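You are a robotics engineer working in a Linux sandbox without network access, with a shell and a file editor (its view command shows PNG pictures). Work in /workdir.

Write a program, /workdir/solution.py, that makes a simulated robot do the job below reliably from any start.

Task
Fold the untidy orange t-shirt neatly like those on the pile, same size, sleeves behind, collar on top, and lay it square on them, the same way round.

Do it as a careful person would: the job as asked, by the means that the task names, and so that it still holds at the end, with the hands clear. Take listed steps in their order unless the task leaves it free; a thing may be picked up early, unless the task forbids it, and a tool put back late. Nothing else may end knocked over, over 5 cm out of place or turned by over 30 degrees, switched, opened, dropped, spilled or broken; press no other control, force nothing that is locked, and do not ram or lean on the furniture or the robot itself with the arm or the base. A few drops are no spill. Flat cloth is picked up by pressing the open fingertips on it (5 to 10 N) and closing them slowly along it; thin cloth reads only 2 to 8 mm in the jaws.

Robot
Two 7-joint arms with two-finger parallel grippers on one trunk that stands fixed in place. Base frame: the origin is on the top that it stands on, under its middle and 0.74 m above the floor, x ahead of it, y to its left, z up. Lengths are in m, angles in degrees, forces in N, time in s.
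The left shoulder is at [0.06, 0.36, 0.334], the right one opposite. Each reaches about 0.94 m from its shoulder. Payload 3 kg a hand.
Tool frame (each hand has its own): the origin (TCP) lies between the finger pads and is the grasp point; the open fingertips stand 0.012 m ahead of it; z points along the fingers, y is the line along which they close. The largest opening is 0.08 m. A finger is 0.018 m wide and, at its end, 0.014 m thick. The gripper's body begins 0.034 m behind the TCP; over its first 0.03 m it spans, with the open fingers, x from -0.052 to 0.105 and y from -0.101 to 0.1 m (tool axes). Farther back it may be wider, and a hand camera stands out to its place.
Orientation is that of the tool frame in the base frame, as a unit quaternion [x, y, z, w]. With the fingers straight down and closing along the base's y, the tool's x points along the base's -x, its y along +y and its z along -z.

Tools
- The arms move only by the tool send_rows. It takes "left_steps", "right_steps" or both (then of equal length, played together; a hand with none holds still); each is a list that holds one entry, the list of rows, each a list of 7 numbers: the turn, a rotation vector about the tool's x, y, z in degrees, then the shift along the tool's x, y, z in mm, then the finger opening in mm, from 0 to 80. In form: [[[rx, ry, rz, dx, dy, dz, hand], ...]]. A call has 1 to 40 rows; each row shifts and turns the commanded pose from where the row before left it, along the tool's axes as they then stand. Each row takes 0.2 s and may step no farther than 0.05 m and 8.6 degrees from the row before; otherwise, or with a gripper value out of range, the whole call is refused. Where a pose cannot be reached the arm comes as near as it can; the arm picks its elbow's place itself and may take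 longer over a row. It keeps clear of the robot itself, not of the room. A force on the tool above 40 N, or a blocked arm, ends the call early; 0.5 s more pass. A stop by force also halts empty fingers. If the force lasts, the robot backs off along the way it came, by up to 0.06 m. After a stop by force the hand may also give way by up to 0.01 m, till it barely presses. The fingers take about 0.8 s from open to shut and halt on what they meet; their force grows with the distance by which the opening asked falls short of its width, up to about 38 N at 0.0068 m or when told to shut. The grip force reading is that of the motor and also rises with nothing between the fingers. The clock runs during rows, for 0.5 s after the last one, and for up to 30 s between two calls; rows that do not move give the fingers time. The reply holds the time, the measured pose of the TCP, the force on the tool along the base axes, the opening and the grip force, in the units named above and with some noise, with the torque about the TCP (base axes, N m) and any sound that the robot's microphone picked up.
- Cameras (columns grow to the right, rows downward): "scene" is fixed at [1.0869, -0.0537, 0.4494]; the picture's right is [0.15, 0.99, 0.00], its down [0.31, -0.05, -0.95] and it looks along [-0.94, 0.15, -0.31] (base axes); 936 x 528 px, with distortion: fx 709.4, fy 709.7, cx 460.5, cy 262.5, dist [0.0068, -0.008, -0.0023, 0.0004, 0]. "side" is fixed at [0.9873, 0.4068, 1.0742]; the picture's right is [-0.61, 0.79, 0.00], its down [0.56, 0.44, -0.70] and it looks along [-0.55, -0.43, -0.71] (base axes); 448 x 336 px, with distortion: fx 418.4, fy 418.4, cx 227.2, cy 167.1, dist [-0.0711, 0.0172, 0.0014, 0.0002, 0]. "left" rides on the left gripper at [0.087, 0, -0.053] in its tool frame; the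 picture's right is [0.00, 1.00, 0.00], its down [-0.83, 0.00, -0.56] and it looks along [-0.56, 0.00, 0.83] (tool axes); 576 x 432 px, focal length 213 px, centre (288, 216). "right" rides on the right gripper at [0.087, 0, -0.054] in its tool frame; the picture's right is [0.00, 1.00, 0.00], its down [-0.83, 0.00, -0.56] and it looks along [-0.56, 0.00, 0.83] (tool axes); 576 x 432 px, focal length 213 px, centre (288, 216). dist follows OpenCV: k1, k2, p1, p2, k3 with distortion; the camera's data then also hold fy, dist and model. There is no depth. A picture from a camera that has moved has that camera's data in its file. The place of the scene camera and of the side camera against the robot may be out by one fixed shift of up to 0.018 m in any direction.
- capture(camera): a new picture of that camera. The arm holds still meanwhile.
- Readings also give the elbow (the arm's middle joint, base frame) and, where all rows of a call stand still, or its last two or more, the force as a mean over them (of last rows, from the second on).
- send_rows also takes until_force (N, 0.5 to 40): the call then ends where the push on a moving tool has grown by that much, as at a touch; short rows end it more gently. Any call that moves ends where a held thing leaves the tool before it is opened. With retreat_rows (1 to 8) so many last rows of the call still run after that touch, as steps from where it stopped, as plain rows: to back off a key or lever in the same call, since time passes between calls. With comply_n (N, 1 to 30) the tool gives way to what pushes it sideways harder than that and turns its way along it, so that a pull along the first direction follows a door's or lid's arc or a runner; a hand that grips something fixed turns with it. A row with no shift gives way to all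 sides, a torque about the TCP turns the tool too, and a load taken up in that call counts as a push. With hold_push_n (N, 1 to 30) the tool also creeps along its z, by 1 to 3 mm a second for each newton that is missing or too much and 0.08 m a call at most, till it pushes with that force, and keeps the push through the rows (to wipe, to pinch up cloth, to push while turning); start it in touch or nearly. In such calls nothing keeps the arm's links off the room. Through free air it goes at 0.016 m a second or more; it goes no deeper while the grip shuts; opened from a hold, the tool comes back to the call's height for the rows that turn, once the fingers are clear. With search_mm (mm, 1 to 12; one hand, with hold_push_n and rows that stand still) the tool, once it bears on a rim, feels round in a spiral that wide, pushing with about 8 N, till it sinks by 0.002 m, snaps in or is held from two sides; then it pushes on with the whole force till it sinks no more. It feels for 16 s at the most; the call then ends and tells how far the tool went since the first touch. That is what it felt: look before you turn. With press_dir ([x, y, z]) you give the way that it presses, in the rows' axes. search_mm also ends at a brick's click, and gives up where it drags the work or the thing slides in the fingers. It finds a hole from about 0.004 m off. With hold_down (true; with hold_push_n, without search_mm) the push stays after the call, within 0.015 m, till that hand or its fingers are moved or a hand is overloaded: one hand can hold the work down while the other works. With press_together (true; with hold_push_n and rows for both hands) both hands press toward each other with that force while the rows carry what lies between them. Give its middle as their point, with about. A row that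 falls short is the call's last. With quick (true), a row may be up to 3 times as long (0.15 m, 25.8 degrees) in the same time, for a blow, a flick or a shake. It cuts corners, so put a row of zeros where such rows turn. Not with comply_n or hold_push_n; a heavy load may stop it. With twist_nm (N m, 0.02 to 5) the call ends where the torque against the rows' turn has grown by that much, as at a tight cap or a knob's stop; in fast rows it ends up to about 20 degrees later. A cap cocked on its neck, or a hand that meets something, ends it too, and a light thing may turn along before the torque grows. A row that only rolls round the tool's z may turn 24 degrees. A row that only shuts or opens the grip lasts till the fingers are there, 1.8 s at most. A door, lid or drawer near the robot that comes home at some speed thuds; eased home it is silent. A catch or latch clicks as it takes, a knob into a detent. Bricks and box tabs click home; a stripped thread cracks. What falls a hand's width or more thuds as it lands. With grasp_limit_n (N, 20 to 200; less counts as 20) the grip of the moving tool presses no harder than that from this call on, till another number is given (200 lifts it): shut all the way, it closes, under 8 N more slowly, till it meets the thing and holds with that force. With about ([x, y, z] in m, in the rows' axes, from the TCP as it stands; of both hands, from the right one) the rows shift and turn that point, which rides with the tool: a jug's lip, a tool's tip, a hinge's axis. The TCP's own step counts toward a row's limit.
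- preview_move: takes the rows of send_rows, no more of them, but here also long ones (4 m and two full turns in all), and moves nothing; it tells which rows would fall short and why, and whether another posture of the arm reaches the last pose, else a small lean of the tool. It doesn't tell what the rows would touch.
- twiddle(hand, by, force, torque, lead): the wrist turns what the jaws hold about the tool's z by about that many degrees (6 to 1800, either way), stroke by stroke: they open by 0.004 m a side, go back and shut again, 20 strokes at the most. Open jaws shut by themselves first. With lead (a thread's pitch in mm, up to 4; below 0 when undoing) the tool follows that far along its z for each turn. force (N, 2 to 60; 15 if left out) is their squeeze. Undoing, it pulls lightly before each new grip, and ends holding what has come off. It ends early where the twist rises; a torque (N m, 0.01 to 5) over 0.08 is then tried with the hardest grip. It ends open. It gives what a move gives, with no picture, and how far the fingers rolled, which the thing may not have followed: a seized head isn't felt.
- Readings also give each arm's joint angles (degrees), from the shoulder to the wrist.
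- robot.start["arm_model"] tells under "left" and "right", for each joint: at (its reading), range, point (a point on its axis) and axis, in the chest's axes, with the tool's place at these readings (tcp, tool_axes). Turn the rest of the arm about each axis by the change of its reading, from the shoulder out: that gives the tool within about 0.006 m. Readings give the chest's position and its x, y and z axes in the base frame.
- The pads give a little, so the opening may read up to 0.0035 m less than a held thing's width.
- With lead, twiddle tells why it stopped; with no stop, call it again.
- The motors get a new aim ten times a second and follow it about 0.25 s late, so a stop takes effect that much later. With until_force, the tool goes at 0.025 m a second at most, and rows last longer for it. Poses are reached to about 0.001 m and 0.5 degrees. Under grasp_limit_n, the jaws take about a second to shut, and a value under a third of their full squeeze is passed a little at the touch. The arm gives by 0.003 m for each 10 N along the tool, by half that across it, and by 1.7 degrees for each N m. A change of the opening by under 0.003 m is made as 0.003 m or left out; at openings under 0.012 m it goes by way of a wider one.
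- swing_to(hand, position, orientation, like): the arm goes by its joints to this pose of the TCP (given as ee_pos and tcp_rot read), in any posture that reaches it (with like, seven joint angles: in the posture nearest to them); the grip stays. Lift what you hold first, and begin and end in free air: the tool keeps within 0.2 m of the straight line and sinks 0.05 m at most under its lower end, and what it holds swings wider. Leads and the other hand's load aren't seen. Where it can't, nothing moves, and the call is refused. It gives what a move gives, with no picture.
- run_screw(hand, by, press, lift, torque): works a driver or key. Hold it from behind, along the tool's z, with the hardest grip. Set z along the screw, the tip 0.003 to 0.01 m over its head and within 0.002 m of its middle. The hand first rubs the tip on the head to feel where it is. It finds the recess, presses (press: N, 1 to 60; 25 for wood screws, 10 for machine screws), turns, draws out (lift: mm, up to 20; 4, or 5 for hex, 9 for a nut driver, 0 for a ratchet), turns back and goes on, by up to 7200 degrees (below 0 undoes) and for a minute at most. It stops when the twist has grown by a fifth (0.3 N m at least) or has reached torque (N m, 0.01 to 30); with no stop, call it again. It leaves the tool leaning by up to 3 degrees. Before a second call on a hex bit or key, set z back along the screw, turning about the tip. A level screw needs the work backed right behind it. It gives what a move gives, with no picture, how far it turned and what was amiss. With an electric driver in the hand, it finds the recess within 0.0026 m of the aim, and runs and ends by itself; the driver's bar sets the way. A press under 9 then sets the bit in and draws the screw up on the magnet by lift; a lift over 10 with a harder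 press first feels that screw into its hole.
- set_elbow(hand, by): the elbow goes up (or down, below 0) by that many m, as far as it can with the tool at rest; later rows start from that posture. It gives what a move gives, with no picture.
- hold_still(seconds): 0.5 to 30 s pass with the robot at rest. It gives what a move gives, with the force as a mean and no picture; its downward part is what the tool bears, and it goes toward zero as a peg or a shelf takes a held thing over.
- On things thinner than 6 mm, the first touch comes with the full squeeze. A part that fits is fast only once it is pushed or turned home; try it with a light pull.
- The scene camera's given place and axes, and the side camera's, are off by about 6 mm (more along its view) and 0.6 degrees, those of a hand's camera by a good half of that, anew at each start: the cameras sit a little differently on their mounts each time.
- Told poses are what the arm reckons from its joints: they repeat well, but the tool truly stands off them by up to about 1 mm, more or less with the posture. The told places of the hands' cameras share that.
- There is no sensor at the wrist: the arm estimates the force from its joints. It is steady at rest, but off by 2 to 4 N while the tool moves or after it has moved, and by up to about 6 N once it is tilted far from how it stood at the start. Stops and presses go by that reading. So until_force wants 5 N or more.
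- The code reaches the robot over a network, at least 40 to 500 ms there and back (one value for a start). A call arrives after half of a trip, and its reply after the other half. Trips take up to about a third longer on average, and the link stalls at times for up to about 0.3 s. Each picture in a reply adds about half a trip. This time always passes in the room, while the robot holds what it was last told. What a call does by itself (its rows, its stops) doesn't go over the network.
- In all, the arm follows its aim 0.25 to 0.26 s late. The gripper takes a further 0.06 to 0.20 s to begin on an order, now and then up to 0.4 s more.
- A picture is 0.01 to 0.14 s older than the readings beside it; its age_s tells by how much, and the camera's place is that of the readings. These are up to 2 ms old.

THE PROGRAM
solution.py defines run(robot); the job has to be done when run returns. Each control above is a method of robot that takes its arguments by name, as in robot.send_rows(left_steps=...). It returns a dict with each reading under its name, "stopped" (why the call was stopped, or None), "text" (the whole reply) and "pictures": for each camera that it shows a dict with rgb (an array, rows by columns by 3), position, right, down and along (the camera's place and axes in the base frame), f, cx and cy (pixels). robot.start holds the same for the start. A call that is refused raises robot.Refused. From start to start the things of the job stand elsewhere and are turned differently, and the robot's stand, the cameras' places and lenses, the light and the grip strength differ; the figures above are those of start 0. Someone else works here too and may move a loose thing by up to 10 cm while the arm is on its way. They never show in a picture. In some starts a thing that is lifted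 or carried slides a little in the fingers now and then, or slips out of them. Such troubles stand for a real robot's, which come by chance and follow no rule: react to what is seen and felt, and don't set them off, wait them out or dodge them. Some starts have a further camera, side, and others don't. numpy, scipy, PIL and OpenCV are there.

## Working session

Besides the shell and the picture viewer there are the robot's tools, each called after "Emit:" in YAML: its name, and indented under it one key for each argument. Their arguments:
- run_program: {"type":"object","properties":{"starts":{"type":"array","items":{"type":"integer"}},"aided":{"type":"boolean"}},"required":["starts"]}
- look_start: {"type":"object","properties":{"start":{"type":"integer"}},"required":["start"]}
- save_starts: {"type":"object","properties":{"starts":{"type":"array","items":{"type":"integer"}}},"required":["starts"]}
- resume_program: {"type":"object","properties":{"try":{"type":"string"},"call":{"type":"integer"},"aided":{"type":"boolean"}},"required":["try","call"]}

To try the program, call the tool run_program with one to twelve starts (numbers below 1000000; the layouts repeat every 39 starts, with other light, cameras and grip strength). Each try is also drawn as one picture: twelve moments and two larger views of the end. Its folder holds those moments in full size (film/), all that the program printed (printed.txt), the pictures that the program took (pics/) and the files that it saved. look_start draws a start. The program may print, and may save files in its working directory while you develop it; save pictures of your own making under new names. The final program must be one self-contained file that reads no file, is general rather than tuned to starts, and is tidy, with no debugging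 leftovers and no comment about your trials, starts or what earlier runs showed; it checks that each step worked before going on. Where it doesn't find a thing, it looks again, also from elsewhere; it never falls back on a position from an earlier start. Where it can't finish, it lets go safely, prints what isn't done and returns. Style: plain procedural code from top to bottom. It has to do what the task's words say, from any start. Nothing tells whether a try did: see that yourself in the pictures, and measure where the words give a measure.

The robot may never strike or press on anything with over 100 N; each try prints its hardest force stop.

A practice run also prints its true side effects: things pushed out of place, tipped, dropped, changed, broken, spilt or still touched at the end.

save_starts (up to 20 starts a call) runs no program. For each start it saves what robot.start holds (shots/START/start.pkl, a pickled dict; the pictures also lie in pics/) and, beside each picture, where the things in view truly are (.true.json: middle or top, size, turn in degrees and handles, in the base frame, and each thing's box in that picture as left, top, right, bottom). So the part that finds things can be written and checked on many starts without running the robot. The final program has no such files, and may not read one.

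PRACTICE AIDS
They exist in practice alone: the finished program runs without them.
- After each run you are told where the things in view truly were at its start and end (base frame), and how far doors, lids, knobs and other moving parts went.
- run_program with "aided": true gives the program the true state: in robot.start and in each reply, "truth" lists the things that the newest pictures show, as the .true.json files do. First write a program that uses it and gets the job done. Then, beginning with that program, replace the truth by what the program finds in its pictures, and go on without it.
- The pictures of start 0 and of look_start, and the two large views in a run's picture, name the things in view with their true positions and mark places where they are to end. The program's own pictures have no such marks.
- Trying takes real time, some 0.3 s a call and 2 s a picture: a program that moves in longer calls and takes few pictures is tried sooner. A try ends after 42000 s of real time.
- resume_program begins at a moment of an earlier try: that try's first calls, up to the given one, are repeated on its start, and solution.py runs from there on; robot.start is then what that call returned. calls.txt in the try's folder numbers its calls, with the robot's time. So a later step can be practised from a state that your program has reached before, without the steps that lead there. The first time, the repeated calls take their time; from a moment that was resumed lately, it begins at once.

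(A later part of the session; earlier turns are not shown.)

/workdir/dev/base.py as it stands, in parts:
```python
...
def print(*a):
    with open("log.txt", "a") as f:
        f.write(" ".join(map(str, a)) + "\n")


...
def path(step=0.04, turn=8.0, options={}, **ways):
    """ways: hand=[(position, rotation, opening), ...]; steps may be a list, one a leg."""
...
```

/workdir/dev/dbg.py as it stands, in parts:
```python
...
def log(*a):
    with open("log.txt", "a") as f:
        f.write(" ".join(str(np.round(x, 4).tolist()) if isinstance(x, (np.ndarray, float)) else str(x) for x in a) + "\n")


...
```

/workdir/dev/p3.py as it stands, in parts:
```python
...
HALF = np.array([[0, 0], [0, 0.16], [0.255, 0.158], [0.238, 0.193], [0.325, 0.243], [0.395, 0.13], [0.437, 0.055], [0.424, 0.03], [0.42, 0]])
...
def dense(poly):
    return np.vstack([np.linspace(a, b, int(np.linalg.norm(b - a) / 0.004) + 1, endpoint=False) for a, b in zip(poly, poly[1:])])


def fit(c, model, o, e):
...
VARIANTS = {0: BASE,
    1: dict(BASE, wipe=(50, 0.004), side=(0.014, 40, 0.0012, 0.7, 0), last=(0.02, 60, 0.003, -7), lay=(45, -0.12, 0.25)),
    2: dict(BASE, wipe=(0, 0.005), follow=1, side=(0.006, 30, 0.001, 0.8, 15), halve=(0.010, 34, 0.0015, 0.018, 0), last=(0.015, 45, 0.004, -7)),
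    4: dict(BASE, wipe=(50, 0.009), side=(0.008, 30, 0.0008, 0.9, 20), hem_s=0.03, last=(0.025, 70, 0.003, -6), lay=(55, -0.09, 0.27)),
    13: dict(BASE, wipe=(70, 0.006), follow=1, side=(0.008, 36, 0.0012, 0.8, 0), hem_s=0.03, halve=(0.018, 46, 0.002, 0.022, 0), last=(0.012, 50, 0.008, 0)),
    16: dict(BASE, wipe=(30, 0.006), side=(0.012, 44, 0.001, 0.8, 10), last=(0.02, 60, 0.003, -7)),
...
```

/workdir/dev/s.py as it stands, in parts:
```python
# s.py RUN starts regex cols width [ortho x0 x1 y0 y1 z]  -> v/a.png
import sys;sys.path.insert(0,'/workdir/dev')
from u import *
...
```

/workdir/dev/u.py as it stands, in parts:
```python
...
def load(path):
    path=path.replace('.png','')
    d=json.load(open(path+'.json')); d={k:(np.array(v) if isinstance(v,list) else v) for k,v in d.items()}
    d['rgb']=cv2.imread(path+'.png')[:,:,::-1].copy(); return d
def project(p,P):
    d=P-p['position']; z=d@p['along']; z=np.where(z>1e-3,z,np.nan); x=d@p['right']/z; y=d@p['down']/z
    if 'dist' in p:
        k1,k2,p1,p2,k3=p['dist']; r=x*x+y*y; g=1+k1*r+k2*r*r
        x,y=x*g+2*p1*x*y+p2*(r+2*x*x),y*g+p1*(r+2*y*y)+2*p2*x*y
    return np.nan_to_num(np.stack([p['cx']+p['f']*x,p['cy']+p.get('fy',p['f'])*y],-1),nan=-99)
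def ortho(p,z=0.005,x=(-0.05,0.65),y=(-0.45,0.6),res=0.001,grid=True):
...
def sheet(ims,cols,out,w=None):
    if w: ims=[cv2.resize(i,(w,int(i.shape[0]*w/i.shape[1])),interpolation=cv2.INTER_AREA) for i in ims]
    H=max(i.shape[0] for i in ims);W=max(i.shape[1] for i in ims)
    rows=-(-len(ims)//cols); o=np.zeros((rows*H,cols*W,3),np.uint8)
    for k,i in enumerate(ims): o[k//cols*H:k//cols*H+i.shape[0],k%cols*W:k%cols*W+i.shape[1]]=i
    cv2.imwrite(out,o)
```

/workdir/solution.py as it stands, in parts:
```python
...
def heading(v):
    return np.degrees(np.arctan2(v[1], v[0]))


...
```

View /workdir/v/b.png

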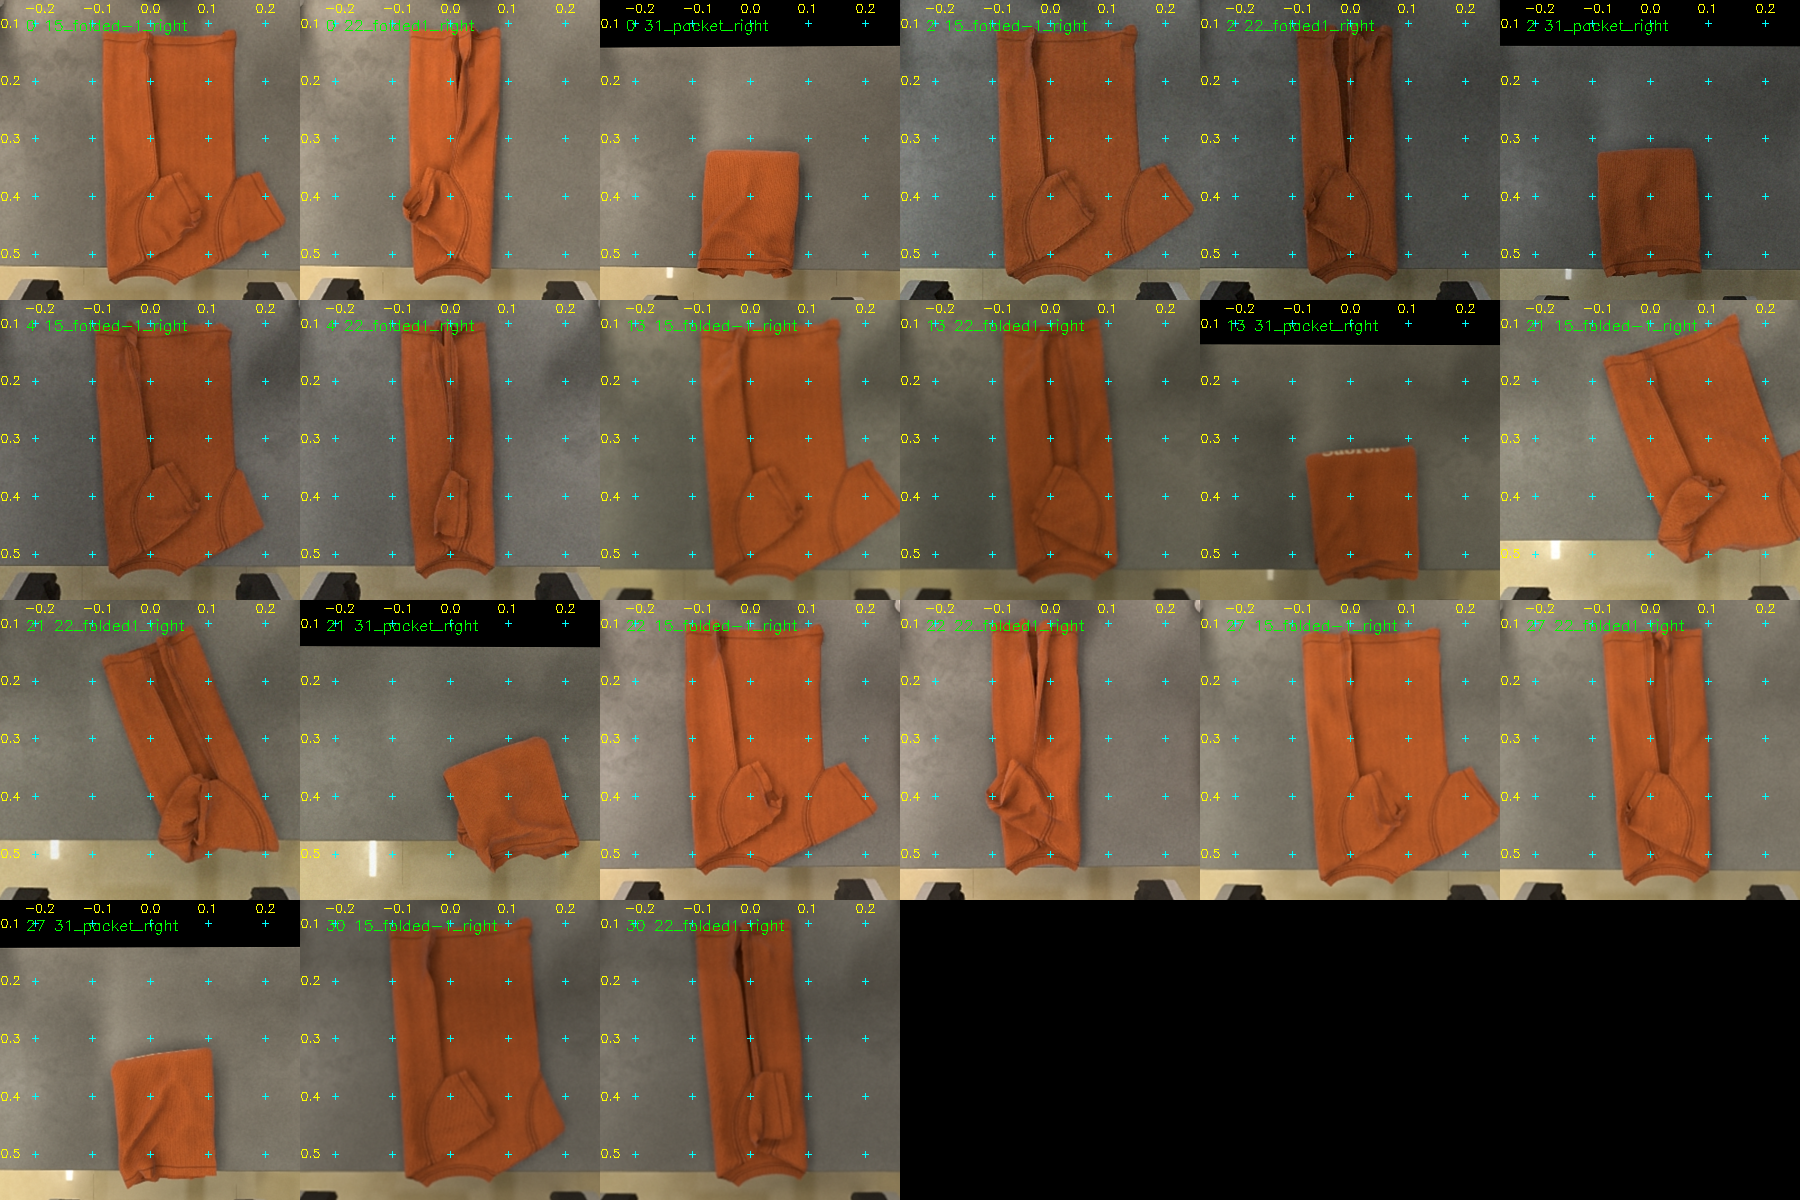

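View /workdir/v/a.png

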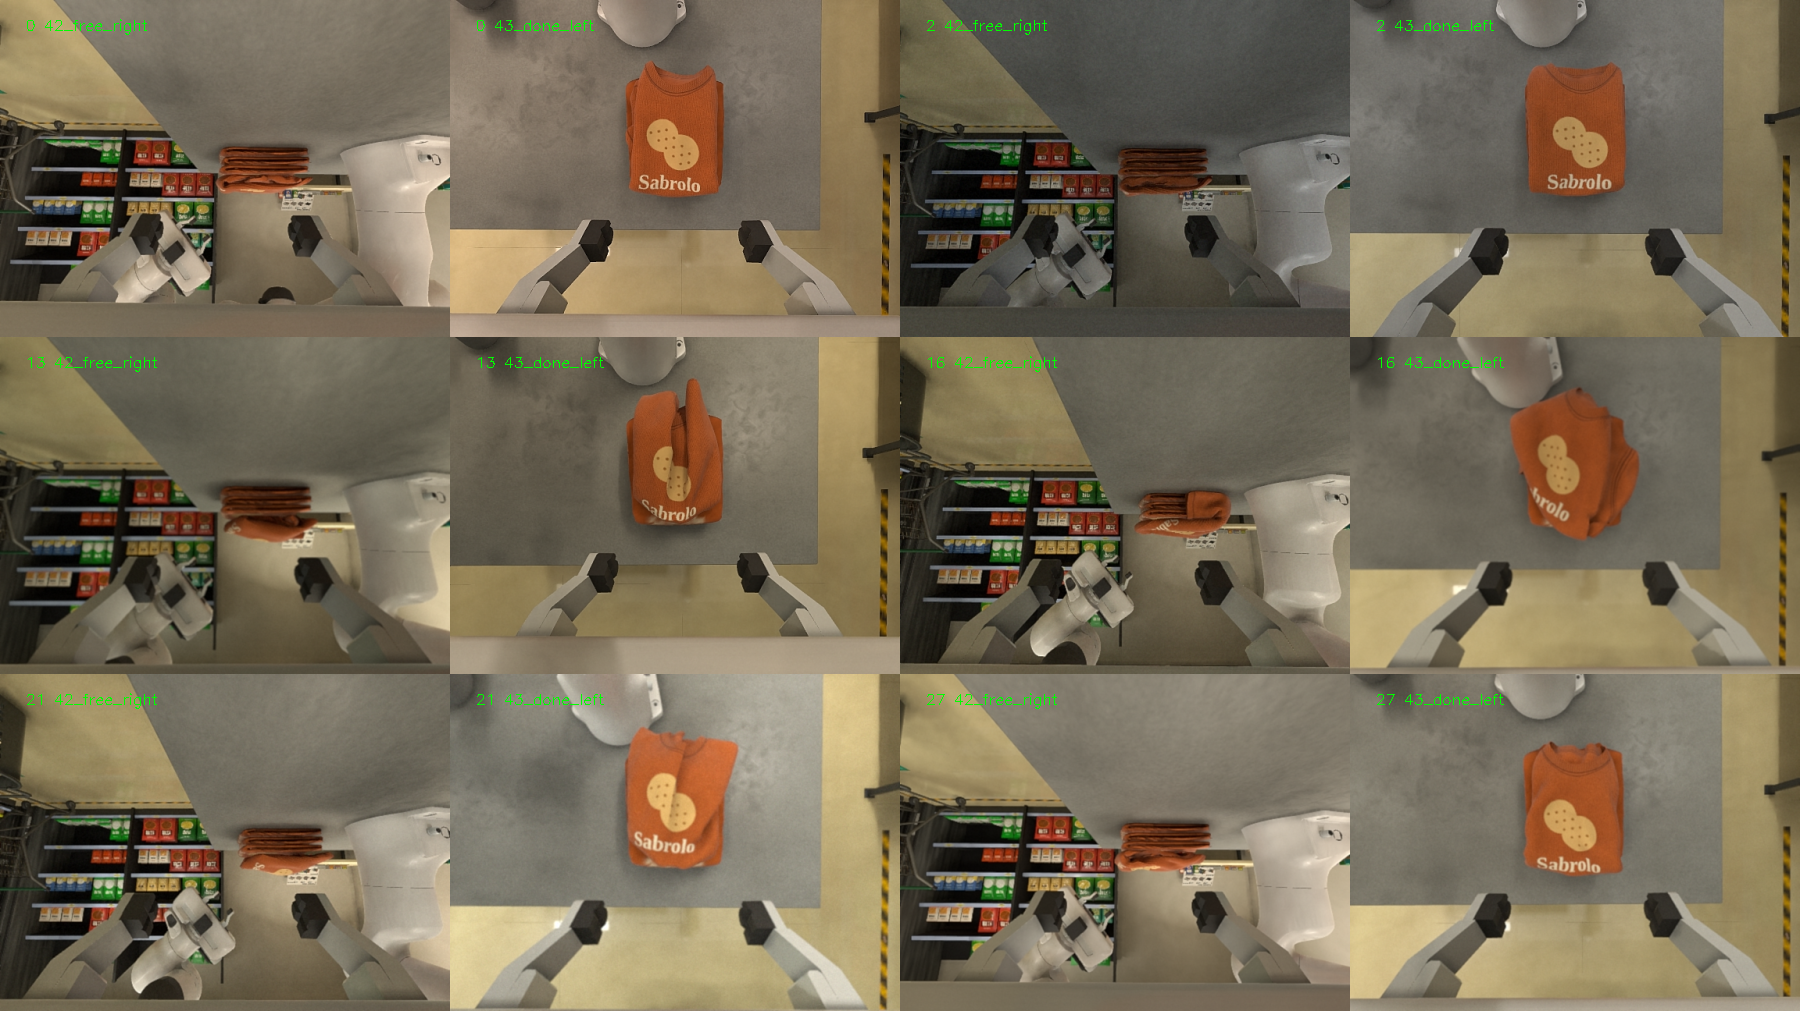

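```bash
cd /workdir; for k in 0 2 4 13 22 27 30; do echo "== $k"; python3 - <<E
import re
L=open('runs/010_start$k/log.txt').read().split('\n')
out=[];tag=''
for l in L:
    if l.startswith('#'): tag=l[2:]; 
    if l.startswith('#') and re.search('down|shut|carry|end',l): out.append('\n'+re.sub(r' real=\d+','',tag))
    elif l.startswith('    l') or l.startswith('    r'):
        if re.search('down|shut|carry|end',tag):
            m=re.search(r'(\w) \[(.*?)\] e \[(.*?)\] F \[(.*?)\] w (\S+) (\S+)',l); out.append(' %s ez%s Fz%s w%s %s;'%(m[1],m[3].split(',')[2],m[4].split(',')[2],m[5],m[6]))
    elif re.match('frame|strip|packet|TROUBLE',l): out.append('\n'+l)
print(re.sub(r'\n(\S+ shut)',r' | \1',''.join(out))[1:])
E
done; grep -h "^# done" runs/010_*/log.txt; grep truth runs/010_start2/log.txt | tail -1;  python3 -c "
import json;print(json.load(open('/workdir/runs/010_start2/s43_done_left.json'))['truth'])"
```

```text
== 0
hem down t=8.4  r ez 2.2 Fz 8.4 w0.0339 0.0; l ez 0.7 Fz 2.4 w0.04 0.1; | hem shut t=10.2  r ez 2.4 Fz 7.2 w0.0035 37.9; l ez 0.9 Fz 2.5 w0.0026 38.1;
frame [0.1183, 0.0] 0.2554 0.971
frame [0.1169, -0.0002] 0.5379 0.9601 tip [0.3258, 0.2519]
side-1 down t=46.6  r ez 1.0 Fz 6.5 w0.0336 0.1; l ez 1.0 Fz 5.8 w0.0339 1.1; | side-1 shut t=48.3  r ez 1.0 Fz 6.5 w0.0026 37.6; l ez 1.1 Fz 3.6 w0.0023 37.6;
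frame [0.1167, -0.0121] 0.087 0.9286 tip [0.3247, 0.2476]
side1 down t=69.3  l ez 0.9 Fz 3.1 w0.0342 0.1; r ez 1.6 Fz 5.6 w0.0339 0.1; | side1 shut t=71.1  l ez 0.9 Fz 4.5 w0.0023 37.9; r ez 1.6 Fz 6.0 w0.0017 38.1;
strip [0.1095, 0.0118] -2.5 0.1528 0.4429
halve down t=90.2  l ez 1.5 Fz 6.1 w0.0397 0.0; r ez 2.3 Fz 4.1 w0.0397 0.0; | halve shut t=92.0  l ez 1.6 Fz 5.4 w0.0026 37.5; r ez 2.4 Fz 4.6 w0.0029 38.2;
packet [0.3227, 0.005] -3.5 0.1607 0.2191
last down t=120.0  l ez 2.8 Fz 6.7 w0.0548 0.0; | last shut t=122.4  l ez 2.8 Fz 5.3 w0.0078 36.9;
carry t=125.9  l ez 1.0 Fz -1.9 w0.0078 36.8;
end t=138.5  l ez -1.0 Fz 2.4 w0.0075 35.2;
== 2
hem down t=9.4  r ez 2.5 Fz 6.3 w0.034 0.1; l ez 0.1 Fz 0.3 w0.04 0.0; | hem shut t=12.9  r ez 2.6 Fz 5.7 w0.004 24.1; l ez 0.2 Fz 0.4 w0.003 23.7;
frame [0.1164, -0.0096] 2.4463 0.9746
frame [0.1158, -0.0096] 2.2712 0.971 tip [0.3243, 0.2544]
side-1 down t=50.8  r ez 1.4 Fz 2.8 w0.03 0.0; l ez 1.9 Fz 2.6 w0.0295 0.7; | side-1 shut t=54.0  r ez 1.4 Fz 3.2 w0.0018 24.2; l ez 1.8 Fz 3.5 w0.0022 23.9;
frame [0.1135, -0.014] 2.234 0.956 tip [0.3195, 0.2518]
side1 down t=80.9  l ez 1.2 Fz 3.5 w0.0302 0.0; r ez 1.6 Fz 7.5 w0.031 1.1; | side1 shut t=88.7  l ez 1.4 Fz 1.7 w0.0025 23.7; r ez 2.2 Fz 4.9 w0.0025 24.0;
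strip [0.1072, -0.0119] 2.25 0.1587 0.4404
halve down t=108.9  l ez 3.5 Fz 2.6 w0.0338 0.1; r ez 2.9 Fz 7.7 w0.0338 0.1; | halve shut t=111.1  l ez 3.6 Fz 3.6 w0.0032 24.0; r ez 3.3 Fz 9.4 w0.0032 24.1;
packet [0.3209, -0.0077] 3.0 0.1692 0.2174
last down t=134.9  l ez 0.2 Fz -0.2 w0.0447 0.1; | last shut t=137.3  l ez 1.4 Fz 2.5 w0.006 13.9;
carry t=141.1  l ez -0.1 Fz -2.3 w0.0053 24.0;
end t=154.3  l ez 0.7 Fz -1.0 w0.005 23.5;
== 4
hem down t=10.7  r ez 2.4 Fz 8.3 w0.0339 0.1; l ez 0.4 Fz -0.6 w0.0402 0.0; | hem shut t=12.4  r ez 2.4 Fz 6.7 w0.0043 21.2; l ez 0.3 Fz -0.2 w0.0031 21.5;
frame [0.1062, -0.0117] 2.3279 1.0
frame [0.1056, -0.0117] 2.5723 0.9855 tip [0.3235, 0.2501]
side-1 down t=50.6  r ez 1.6 Fz 6.3 w0.03 0.0; l ez 1.8 Fz 4.4 w0.03 0.1; | side-1 shut t=52.3  r ez 1.5 Fz 8.3 w0.0027 21.2; l ez 1.9 Fz 6.1 w0.0023 20.8;
frame [0.1043, -0.0222] 2.4203 0.967 tip [0.3547, 0.2054]
side1 down t=74.5  l ez 3.0 Fz 7.0 w0.03 0.2; r ez 2.4 Fz 6.7 w0.03 0.2; | side1 shut t=76.2  l ez 2.8 Fz 8.6 w0.0039 21.4; r ez 2.4 Fz 7.0 w0.0027 21.4;
strip [0.1005, -0.013] 3.0 0.1486 0.4384
== 13
hem down t=8.4  r ez 2.5 Fz 5.4 w0.034 0.0; l ez 0.4 Fz 1.6 w0.0399 0.0; | hem shut t=10.6  r ez 2.3 Fz 5.5 w0.0036 30.2; l ez 0.5 Fz 1.8 w0.003 30.6;
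frame [0.1111, -0.0052] 3.7138 0.9239
frame [0.1107, -0.0052] 3.657 0.9239 tip [0.3286, 0.2563]
side-1 down t=47.1  r ez 1.1 Fz -0.1 w0.0363 0.1; l ez 1.5 Fz 9.8 w0.0363 0.5; | side-1 shut t=49.7  r ez 0.9 Fz 1.3 w0.002 30.5; l ez 2.0 Fz 4.8 w0.0026 29.8;
frame [0.1088, -0.0093] 4.2789 0.8242 tip [0.3309, 0.2513]
side1 down t=70.5  l ez 2.9 Fz 10.4 w0.0366 0.1; r ez 1.4 Fz 3.2 w0.036 0.4; | side1 shut t=73.0  l ez 1.4 Fz 4.8 w0.0017 30.2; r ez 1.5 Fz 2.1 w0.0026 30.0;
strip [0.1024, -0.0008] 4.25 0.178 0.4452
halve down t=91.7  l ez 2.2 Fz 7.4 w0.0459 0.1; r ez 2.0 Fz 6.2 w0.0459 0.1; | halve shut t=93.7  l ez 2.5 Fz 5.6 w0.004 30.7; r ez 2.3 Fz 6.8 w0.0036 30.2;
packet [0.3266, 0.0191] 2.75 0.1802 0.2224
last down t=112.2  l ez 1.5 Fz 3.6 w0.0502 0.0; | last shut t=114.6  l ez 2.0 Fz 3.0 w0.0033 29.7;
carry t=118.0  l ez 1.0 Fz -0.8 w0.0033 29.9;
end t=129.1  l ez 0.8 Fz 1.1 w0.0033 29.9;
== 22
hem down t=12.5  r ez 2.4 Fz 9.4 w0.034 0.1; l ez -0.7 Fz 0.6 w0.04 0.2; | hem shut t=19.1  r ez 2.3 Fz 9.9 w0.0058 7.5; l ez -0.6 Fz 0.9 w0.0029 36.3;
frame [0.1146, -0.0227] 1.7262 0.8587
frame [0.1097, -0.0241] 0.7827 0.6957 tip [0.3189, 0.2533]
side-1 down t=58.9  r ez 1.1 Fz 4.2 w0.0304 0.1; l ez 2.0 Fz 3.9 w0.03 0.5; | side-1 shut t=61.2  r ez 1.2 Fz 5.0 w0.0029 35.5; l ez 2.0 Fz 6.0 w0.002 36.6;
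frame [0.099, -0.0362] 0.2303 0.7143 tip [0.322, 0.2569]
side1 down t=87.0  l ez 4.0 Fz 11.1 w0.0296 0.0; r ez 1.5 Fz 5.2 w0.0301 0.5; | side1 shut t=93.7  l ez 2.8 Fz 7.3 w0.0022 13.3; r ez 1.3 Fz 6.7 w0.0037 8.7;
strip [0.098, -0.0279] 1.0 0.1486 0.4364
== 27
hem down t=13.0  r ez 2.6 Fz 4.9 w0.0337 0.1; l ez 0.4 Fz 0.1 w0.04 0.2; | hem shut t=20.1  r ez 2.5 Fz 8.1 w0.0044 8.8; l ez -0.1 Fz 0.5 w0.0026 44.9;
frame [0.1183, -0.0014] 0.0351 0.9493
frame [0.1175, 0.0018] 2.7804 0.9855 tip [0.3276, 0.253]
side-1 down t=61.6  r ez 0.8 Fz 1.1 w0.0295 0.1; l ez 1.6 Fz 4.7 w0.0299 0.1; | side-1 shut t=65.4  r ez 0.9 Fz 3.4 w0.0022 44.8; l ez 1.7 Fz 4.3 w0.0022 45.2;
frame [0.116, -0.0045] 3.0443 0.967 tip [0.3198, 0.2498]
side1 down t=91.4  l ez 2.1 Fz 11.1 w0.0299 0.2; r ez 1.6 Fz 3.9 w0.0297 0.1; | side1 shut t=95.2  l ez 1.1 Fz 5.3 w0.0018 42.8; r ez 1.6 Fz 3.9 w0.0011 44.2;
strip [0.1113, 0.0015] 4.25 0.1677 0.4412
halve down t=119.3  l ez 1.5 Fz 6.1 w0.0398 0.1; r ez 1.5 Fz 2.5 w0.0398 0.0; | halve shut t=122.3  l ez 1.6 Fz 4.9 w0.0031 44.8; r ez 2.1 Fz 5.1 w0.0033 45.0;
packet [0.3274, 0.0192] 3.5 0.1678 0.2248
last down t=147.8  l ez 0.1 Fz 2.9 w0.0594 0.1; | last shut t=154.4  l ez 1.5 Fz 4.1 w0.007 23.5;
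carry t=158.5  l ez 0.4 Fz 0.2 w0.0068 22.6;
end t=173.9  l ez -1.0 Fz 2.3 w0.0064 20.2;
== 30
hem down t=7.9  r ez 2.4 Fz 5.1 w0.0335 0.0; l ez 0.8 Fz -0.1 w0.0399 0.1; | hem shut t=13.8  r ez 2.4 Fz 6.5 w0.0044 11.7; l ez 0.9 Fz 0.3 w0.0029 40.0;
frame [0.1095, -0.0126] 2.8008 0.6232
frame [0.1088, -0.0127] 2.9667 0.6087 tip [0.3417, 0.2503]
side-1 down t=48.1  r ez 0.8 Fz 2.2 w0.0337 0.0; l ez 1.4 Fz 3.8 w0.034 1.0; | side-1 shut t=49.7  r ez 0.7 Fz 3.4 w0.002 40.0; l ez 1.3 Fz 4.2 w0.002 39.9;
frame [0.1108, -0.0238] 5.9034 0.7253 tip [0.3593, 0.1868]
side1 down t=71.5  l ez 2.2 Fz 5.7 w0.0342 0.1; r ez 1.2 Fz 1.9 w0.0337 0.1; | side1 shut t=73.0  l ez 2.3 Fz 5.7 w0.0027 40.5; r ez 1.1 Fz 3.8 w0.0024 40.1;
strip [0.1008, -0.0153] 5.0 0.1651 0.4519
# done t=145.3 real=2415 
# done t=135.6 real=2084 
# done t=130.8 real=2204 
# done t=161.6 real=2458 
# done t=154.2 real=2276 
# done t=182.2 real=2822 
    truth {'centre': [0.33, 0.431, 0.079], 'top_z': 0.106, 'own_corners': [[0.229, 0.371, 0.067], [0.242, 0.446, 0.068], [0.309, 0.353, 0.082], [0.289, 0.496, 0.083]], 'lies_open': 0.24, 'neck': [0.214, 0.44, 0.064]}
[{'name': 'orange t-shirt', 'centre': [0.33, 0.431, 0.079], 'corners': [[0.42, 0.505, 0.088], [0.2, 0.494, 0.059], [0.217, 0.361, 0.071], [0.426, 0.359, 0.088]], 'top_z': 0.106, 'own_corners': [[0.229, 0.371, 0.067], [0.242, 0.446, 0.068], [0.309, 0.353, 0.082], [0.289, 0.496, 0.083]], 'lies_open': 0.24, 'neck': [0.214, 0.44, 0.064]}, {'name': 'folded orange t-shirt', 'centre': [0.323, 0.432, 0.052], 'size': [0.189, 0.229, 0.021], 'yaw': 90.0, 'tilt': 0, 'foot_top_z': [0.042, 0.062]}, {'name': 'folded orange t-shirt', 'centre': [0.31, 0.433, 0.031], 'size': [0.189, 0.229, 0.021], 'yaw': 91.0, 'tilt': 0, 'foot_top_z': [0.018, 0.043]}, {'name': 'folded orange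 t-shirt', 'centre': [0.319, 0.43, 0.01], 'size': [0.189, 0.229, 0.021], 'yaw': 89.0, 'tilt': 0, 'foot_top_z': [-0.002, 0.022]}]
```

```bash
cd /workdir; python3 - <<'E'
import sys;sys.path.insert(0,'/workdir/dev')
from u import *
ims=[]
for k in [0,2,27,13]:
    for t in ['above','touch','half','end','free']:
        f=glob.glob(f'runs/010_start{k}/s*_{t}_right.png')[0]; p=load(f)
        X,Z=np.meshgrid(np.arange(0.1,0.5,0.0011),np.arange(0.36,-0.01,-0.0011))
        uv=project(p,np.stack([X,X*0+0.35,Z],-1)).astype(np.float32)-0.5
        im=cv2.remap(p['rgb'],uv[...,0],uv[...,1],cv2.INTER_CUBIC)[:,:,::-1].copy(); cv2.putText(im,f'{k} {t}',(5,15),0,0.5,(0,255,0),1); ims.append(im)
sheet(ims,5,'v/a.png')
E
```

```text
(no output)
```

View /workdir/v/a.png

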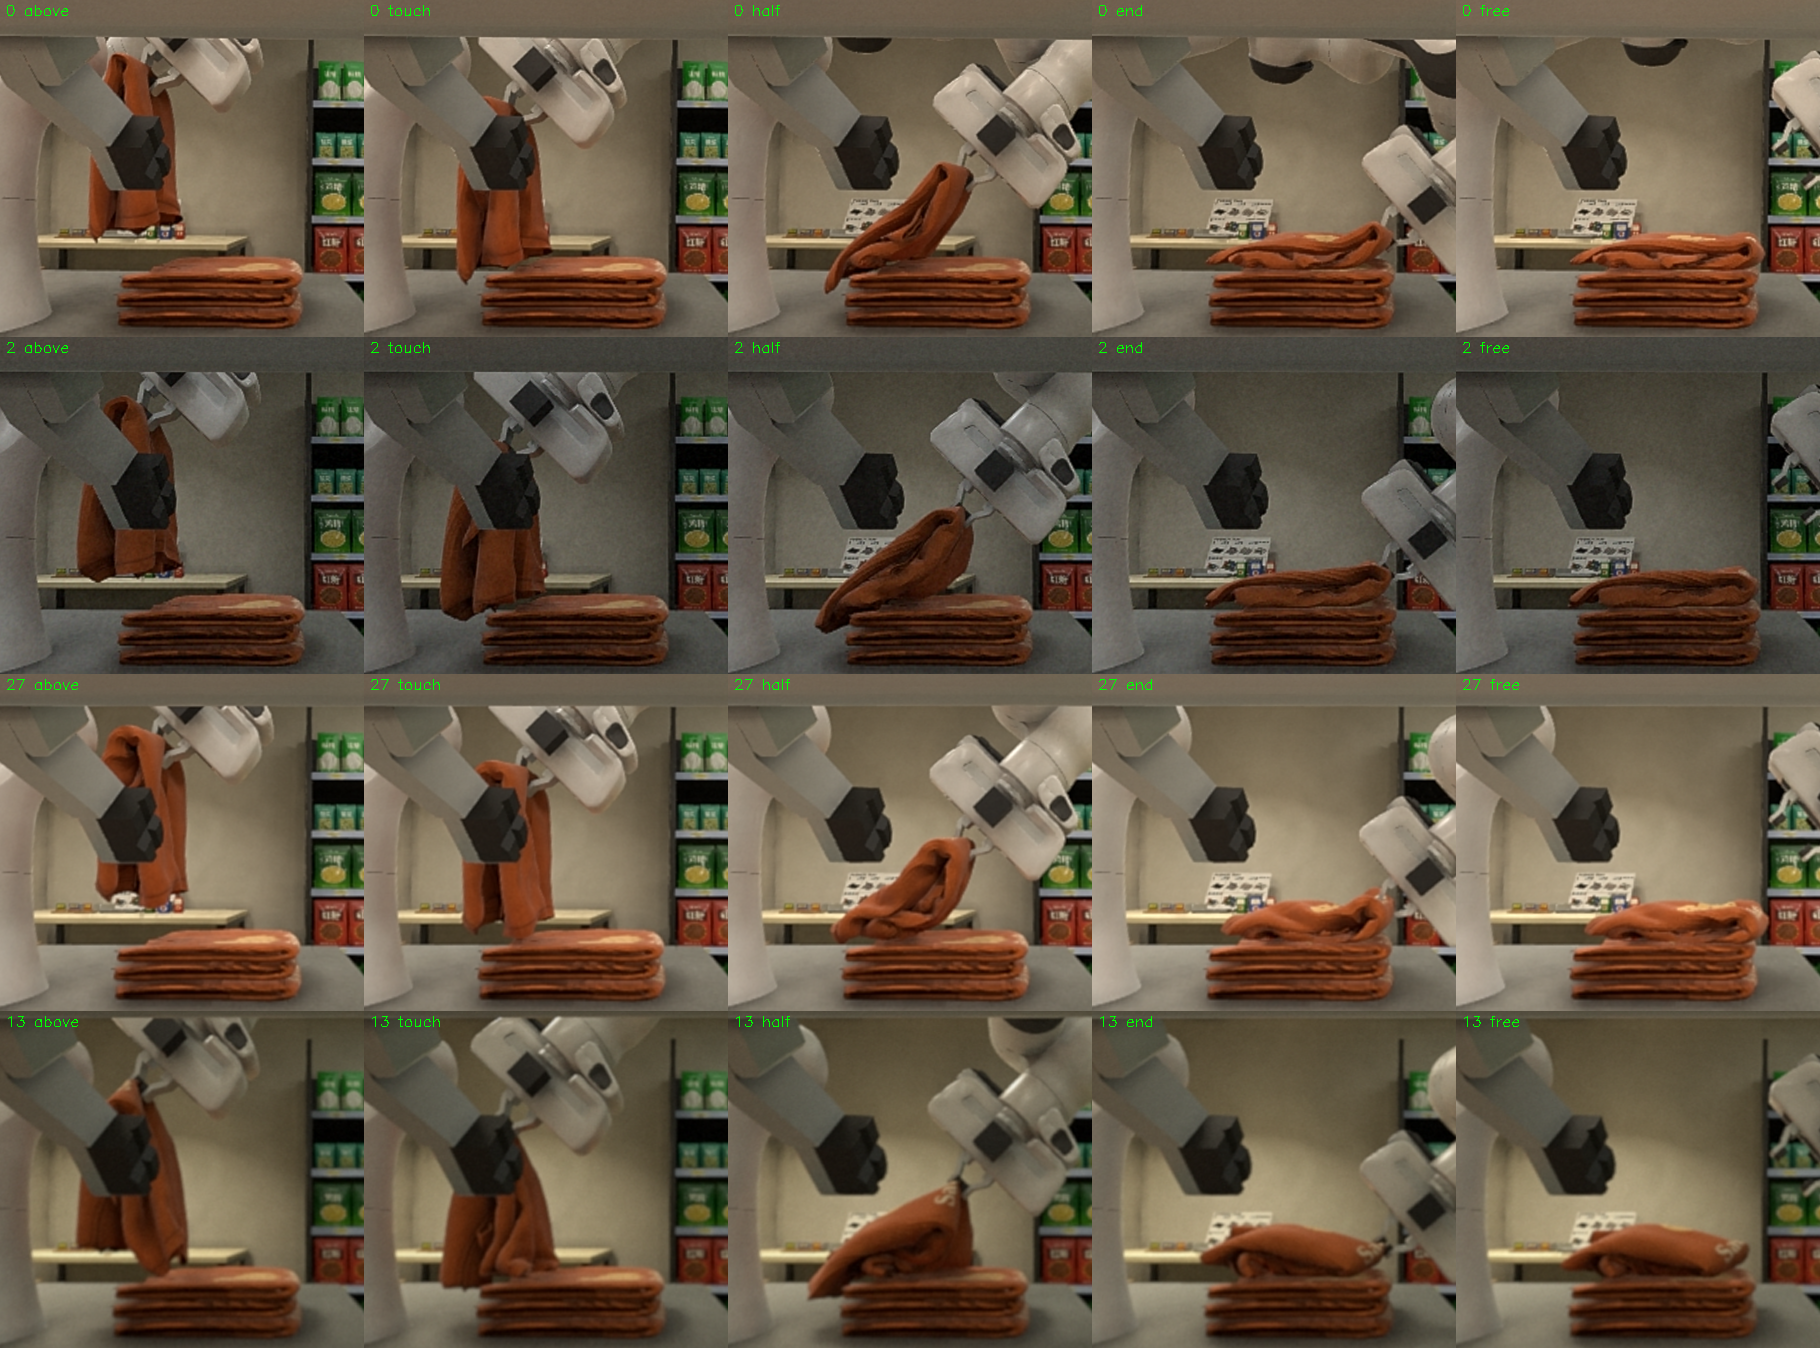

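```bash
cd /workdir
cat > /tmp/t.py <<'E'
import sys;sys.path.insert(0,'/workdir/dev')
from u import *
exec(open('/workdir/runs/010_start0/solution.py').read())
def ld(f):
    d=json.load(open(f[:-4]+'.json')); t=d.pop('truth'); d={k:np.array(v) for k,v in d.items()}; d['rgb']=cv2.imread(f)[:,:,::-1].copy(); d['truth']=[x for x in t if x['name']=='orange t-shirt'][0]; return d
def outl(pic,z):
    res=0.001
    im=ortho(pic,z,(0,0.66),(-0.45,0.3),res,False)[:,:,::-1].astype(np.float32); im=cv2.GaussianBlur(im,(0,0),1.0)
    c=im[...,0]-im[...,1]; m=(im[...,1]<0.66*im[...,0])&(c>15); lv=np.median(c[m])
    mm=(c>0.5*lv).astype(np.uint8)
    return max(cv2.findContours(mm,cv2.RETR_EXTERNAL,cv2.CHAIN_APPROX_NONE)[0],key=cv2.contourArea)[:,0,::-1]*res+[0,-0.45]
whole = dense(HALF); whole = np.vstack([whole, whole * [1, -1]])
body = whole[(np.abs(whole[:, 1]) < 0.14) | (whole[:, 0] < 0.22)]
for k in [0,2,4,13,22,27,30]:
    V=VARIANTS[k]; print(k,V['follow'],V['side'],V['hem_s'])
    o,e=np.array([0.112,0]),np.array([1.,0])
    for tag,model in (('wiped',body),('folded-1',body[body[:,1]>-0.06]),('folded1',body[np.abs(body[:,1])<0.065])):
        p=ld(glob.glob(f'runs/010_start{k}/s*_{tag}_right.png')[0]); c=outl(p,0.003 if tag=='wiped' else 0.005)
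        o,e,g=fit(c,model,o,e); b=np.array([-e[1],e[0]]); q=np.c_[(c-o)@e,(c-o)@b]
        ed=[[round(1000*np.abs(q[(np.abs(q[:,0]-s)<0.01)&(sg*q[:,1]>0.03),1]).mean()) for s in (0.03,0.1,0.2,0.3,0.38)] for sg in (-1,1)]
        print('   ',tag,'o',o.round(3),round(heading(e),1),'g',round(g,2),'neck err',(1000*(o+0.42*e-p['truth']['neck'][:2])).round(),'R',ed[0],'L',ed[1],'len',round(q[:,0].min(),3),round(q[:,0].max(),3),'tips',q[:,1].min().round(3),q[:,1].max().round(3),'top',p['truth']['top_z'])
    for tag in ('packet_right','done_left'):
        f=glob.glob(f'runs/010_start{k}/s*_{tag}.png')
        if f: t=ld(f[0])['truth']; print('   ',tag,t['corners'],t['top_z'])
E
python3 /tmp/t.py 2>&1 | grep -v Warn
```

```text
0 0 (0.01, 34, 0.0012, 0.8, 15) 0.05
    wiped o [ 0.117 -0.   ] 0.5 g 0.96 neck err [-6. -4.] R [159, 160, 160, 237, 179] L [159, 158, 161, 227, 161] len -0.009 0.436 tips -0.253 0.239 top 0.021
    folded-1 o [ 0.117 -0.013] -0.1 g 0.96 neck err [-7. -2.] R [71, 71, 68, 65, 63] L [159, 158, 159, 237, 161] len -0.008 0.436 tips -0.071 0.248 top 0.031
    folded1 o [ 0.113 -0.014] 1.6 g 0.79 neck err [-10.  -2.] R [58, 62, 64, 77, 63] L [100, 95, 87, 79, 73] len -0.01 0.438 tips -0.078 0.101 top 0.035
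    packet_right [[0.335, 0.077, 0.022], [0.33, -0.075, 0.011], [0.535, -0.084, 0.016], [0.544, 0.056, 0.002]] 0.039
    done_left [[0.431, 0.502, 0.087], [0.21, 0.489, 0.065], [0.21, 0.38, 0.07], [0.424, 0.354, 0.079]] 0.102
2 1 (0.006, 30, 0.001, 0.8, 15) 0.05
    wiped o [ 0.116 -0.01 ] 2.3 g 0.98 neck err [-4. -6.] R [157, 159, 160, 241, 175] L [157, 158, 160, 246, 161] len -0.011 0.435 tips -0.255 0.254 top 0.021
    folded-1 o [ 0.114 -0.015] 2.3 g 0.96 neck err [-5. -6.] R [79, 80, 81, 81, 81] L [159, 158, 160, 244, 164] len -0.01 0.435 tips -0.082 0.251 top 0.028
    folded1 o [ 0.111 -0.012] 2.9 g 0.87 neck err [-7. -4.] R [82, 82, 83, 85, 83] L [81, 77, 78, 74, 73] len -0.011 0.438 tips -0.087 0.083 top 0.03
    packet_right [[0.532, 0.087, 0.024], [0.323, 0.071, 0.009], [0.332, -0.084, 0.017], [0.54, -0.069, 0.025]] 0.037
    done_left [[0.42, 0.505, 0.088], [0.2, 0.494, 0.059], [0.217, 0.361, 0.071], [0.426, 0.359, 0.088]] 0.106
4 0 (0.008, 30, 0.0008, 0.9, 20) 0.03
    wiped o [ 0.106 -0.011] 2.5 g 1.0 neck err [-8. -3.] R [155, 159, 160, 238, 171] L [158, 158, 159, 186, 160] len -0.005 0.435 tips -0.251 0.205 top 0.016
    folded-1 o [ 0.105 -0.022] 2.3 g 0.99 neck err [-9. -6.] R [75, 76, 73, 71, 67] L [159, 159, 160, 188, 163] len -0.011 0.436 tips -0.076 0.207 top 0.031
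    folded1 o [ 0.104 -0.023] 4.0 g 0.9 neck err [-10.  -6.] R [65, 69, 69, 70, 67] L [83, 84, 83, 75, 73] len -0.011 0.437 tips -0.07 0.085 top 0.031
13 1 (0.008, 36, 0.0012, 0.8, 0) 0.03
    wiped o [ 0.11  -0.005] 3.4 g 0.79 neck err [-10.  -3.] R [161, 161, 162, 236, 189] L [160, 161, 164, 247, 178] len -0.012 0.443 tips -0.256 0.26 top 0.02
    folded-1 o [ 0.109 -0.009] 4.2 g 0.84 neck err [-10.   7.] R [79, 84, 85, 84, 83] L [160, 158, 158, 237, 177] len -0.01 0.443 tips -0.086 0.252 top 0.024
    folded1 o [ 0.103 -0.008] 5.7 g 0.63 neck err [-15.  15.] R [78, 85, 89, 90, 92] L [94, 93, 93, 90, 85] len -0.012 0.448 tips -0.093 0.095 top 0.028
    packet_right [[0.543, 0.111, 0.002], [0.323, 0.1, 0.019], [0.344, -0.075, 0.022], [0.556, -0.046, -0.002]] 0.033
    done_left [[0.204, 0.466, 0.113], [0.204, 0.375, 0.079], [0.377, 0.356, 0.074], [0.394, 0.499, 0.083]] 0.127
22 0 (0.006, 30, 0.0012, 0.8, 15) 0.03
    wiped o [ 0.109 -0.024] 0.4 g 0.69 neck err [10. -7.] R [154, 158, 160, 243, 139] L [158, 156, 160, 253, 128] len -0.01 0.421 tips -0.253 0.257 top 0.02
    folded-1 o [ 0.1   -0.037] -0.1 g 0.72 neck err [ -4. -10.] R [77, 77, 73, 67, 61] L [161, 158, 161, 248, 156] len -0.008 0.436 tips -0.077 0.258 top 0.029
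    folded1 o [ 0.098 -0.036] 3.5 g 0.89 neck err [-7. -2.] R [68, 72, 74, 94, 69] L [81, 78, 76, 66, 65] len -0.009 0.436 tips -0.095 0.083 top 0.034
27 1 (0.004, 30, 0.0015, 0.7, 15) 0.05
    wiped o [0.117 0.002] 2.7 g 0.99 neck err [-2.  1.] R [158, 158, 160, 238, 178] L [157, 157, 161, 241, 173] len -0.005 0.439 tips -0.254 0.251 top 0.015
    folded-1 o [ 0.117 -0.005] 2.9 g 0.98 neck err [-3.  1.] R [80, 79, 76, 74, 73] L [158, 158, 160, 239, 172] len -0.008 0.437 tips -0.08 0.25 top 0.022
    folded1 o [ 0.114 -0.005] 3.7 g 0.9 neck err [-5.  1.] R [79, 79, 76, 75, 73] L [93, 92, 93, 88, 84] len -0.008 0.439 tips -0.08 0.094 top 0.029
    packet_right [[0.534, 0.108, 0.011], [0.324, 0.09, 0.019], [0.343, -0.062, 0.016], [0.557, -0.042, 0.01]] 0.04
    done_left [[0.23, 0.479, 0.069], [0.221, 0.394, 0.068], [0.427, 0.347, 0.077], [0.437, 0.509, 0.087]] 0.109
30 0 (0.01, 34, 0.0016, 0.6, 20) 0.07
    wiped o [ 0.108 -0.013] 2.9 g 0.58 neck err [ -9. -18.] R [160, 161, 159, 229, 196] L [164, 166, 169, 185, 182] len -0.011 0.449 tips -0.252 0.206 top 0.017
    folded-1 o [ 0.111 -0.025] 6.1 g 0.76 neck err [-7.  6.] R [83, 87, 90, 93, 97] L [161, 159, 156, 166, 170] len -0.013 0.445 tips -0.1 0.187 top 0.029
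    folded1 o [ 0.102 -0.024] 3.1 g 0.64 neck err [-12. -34.] R [72, 72, 69, 64, 61] L [94, 93, 100, 98, 101] len -0.007 0.455 tips -0.073 0.101 top 0.037
```

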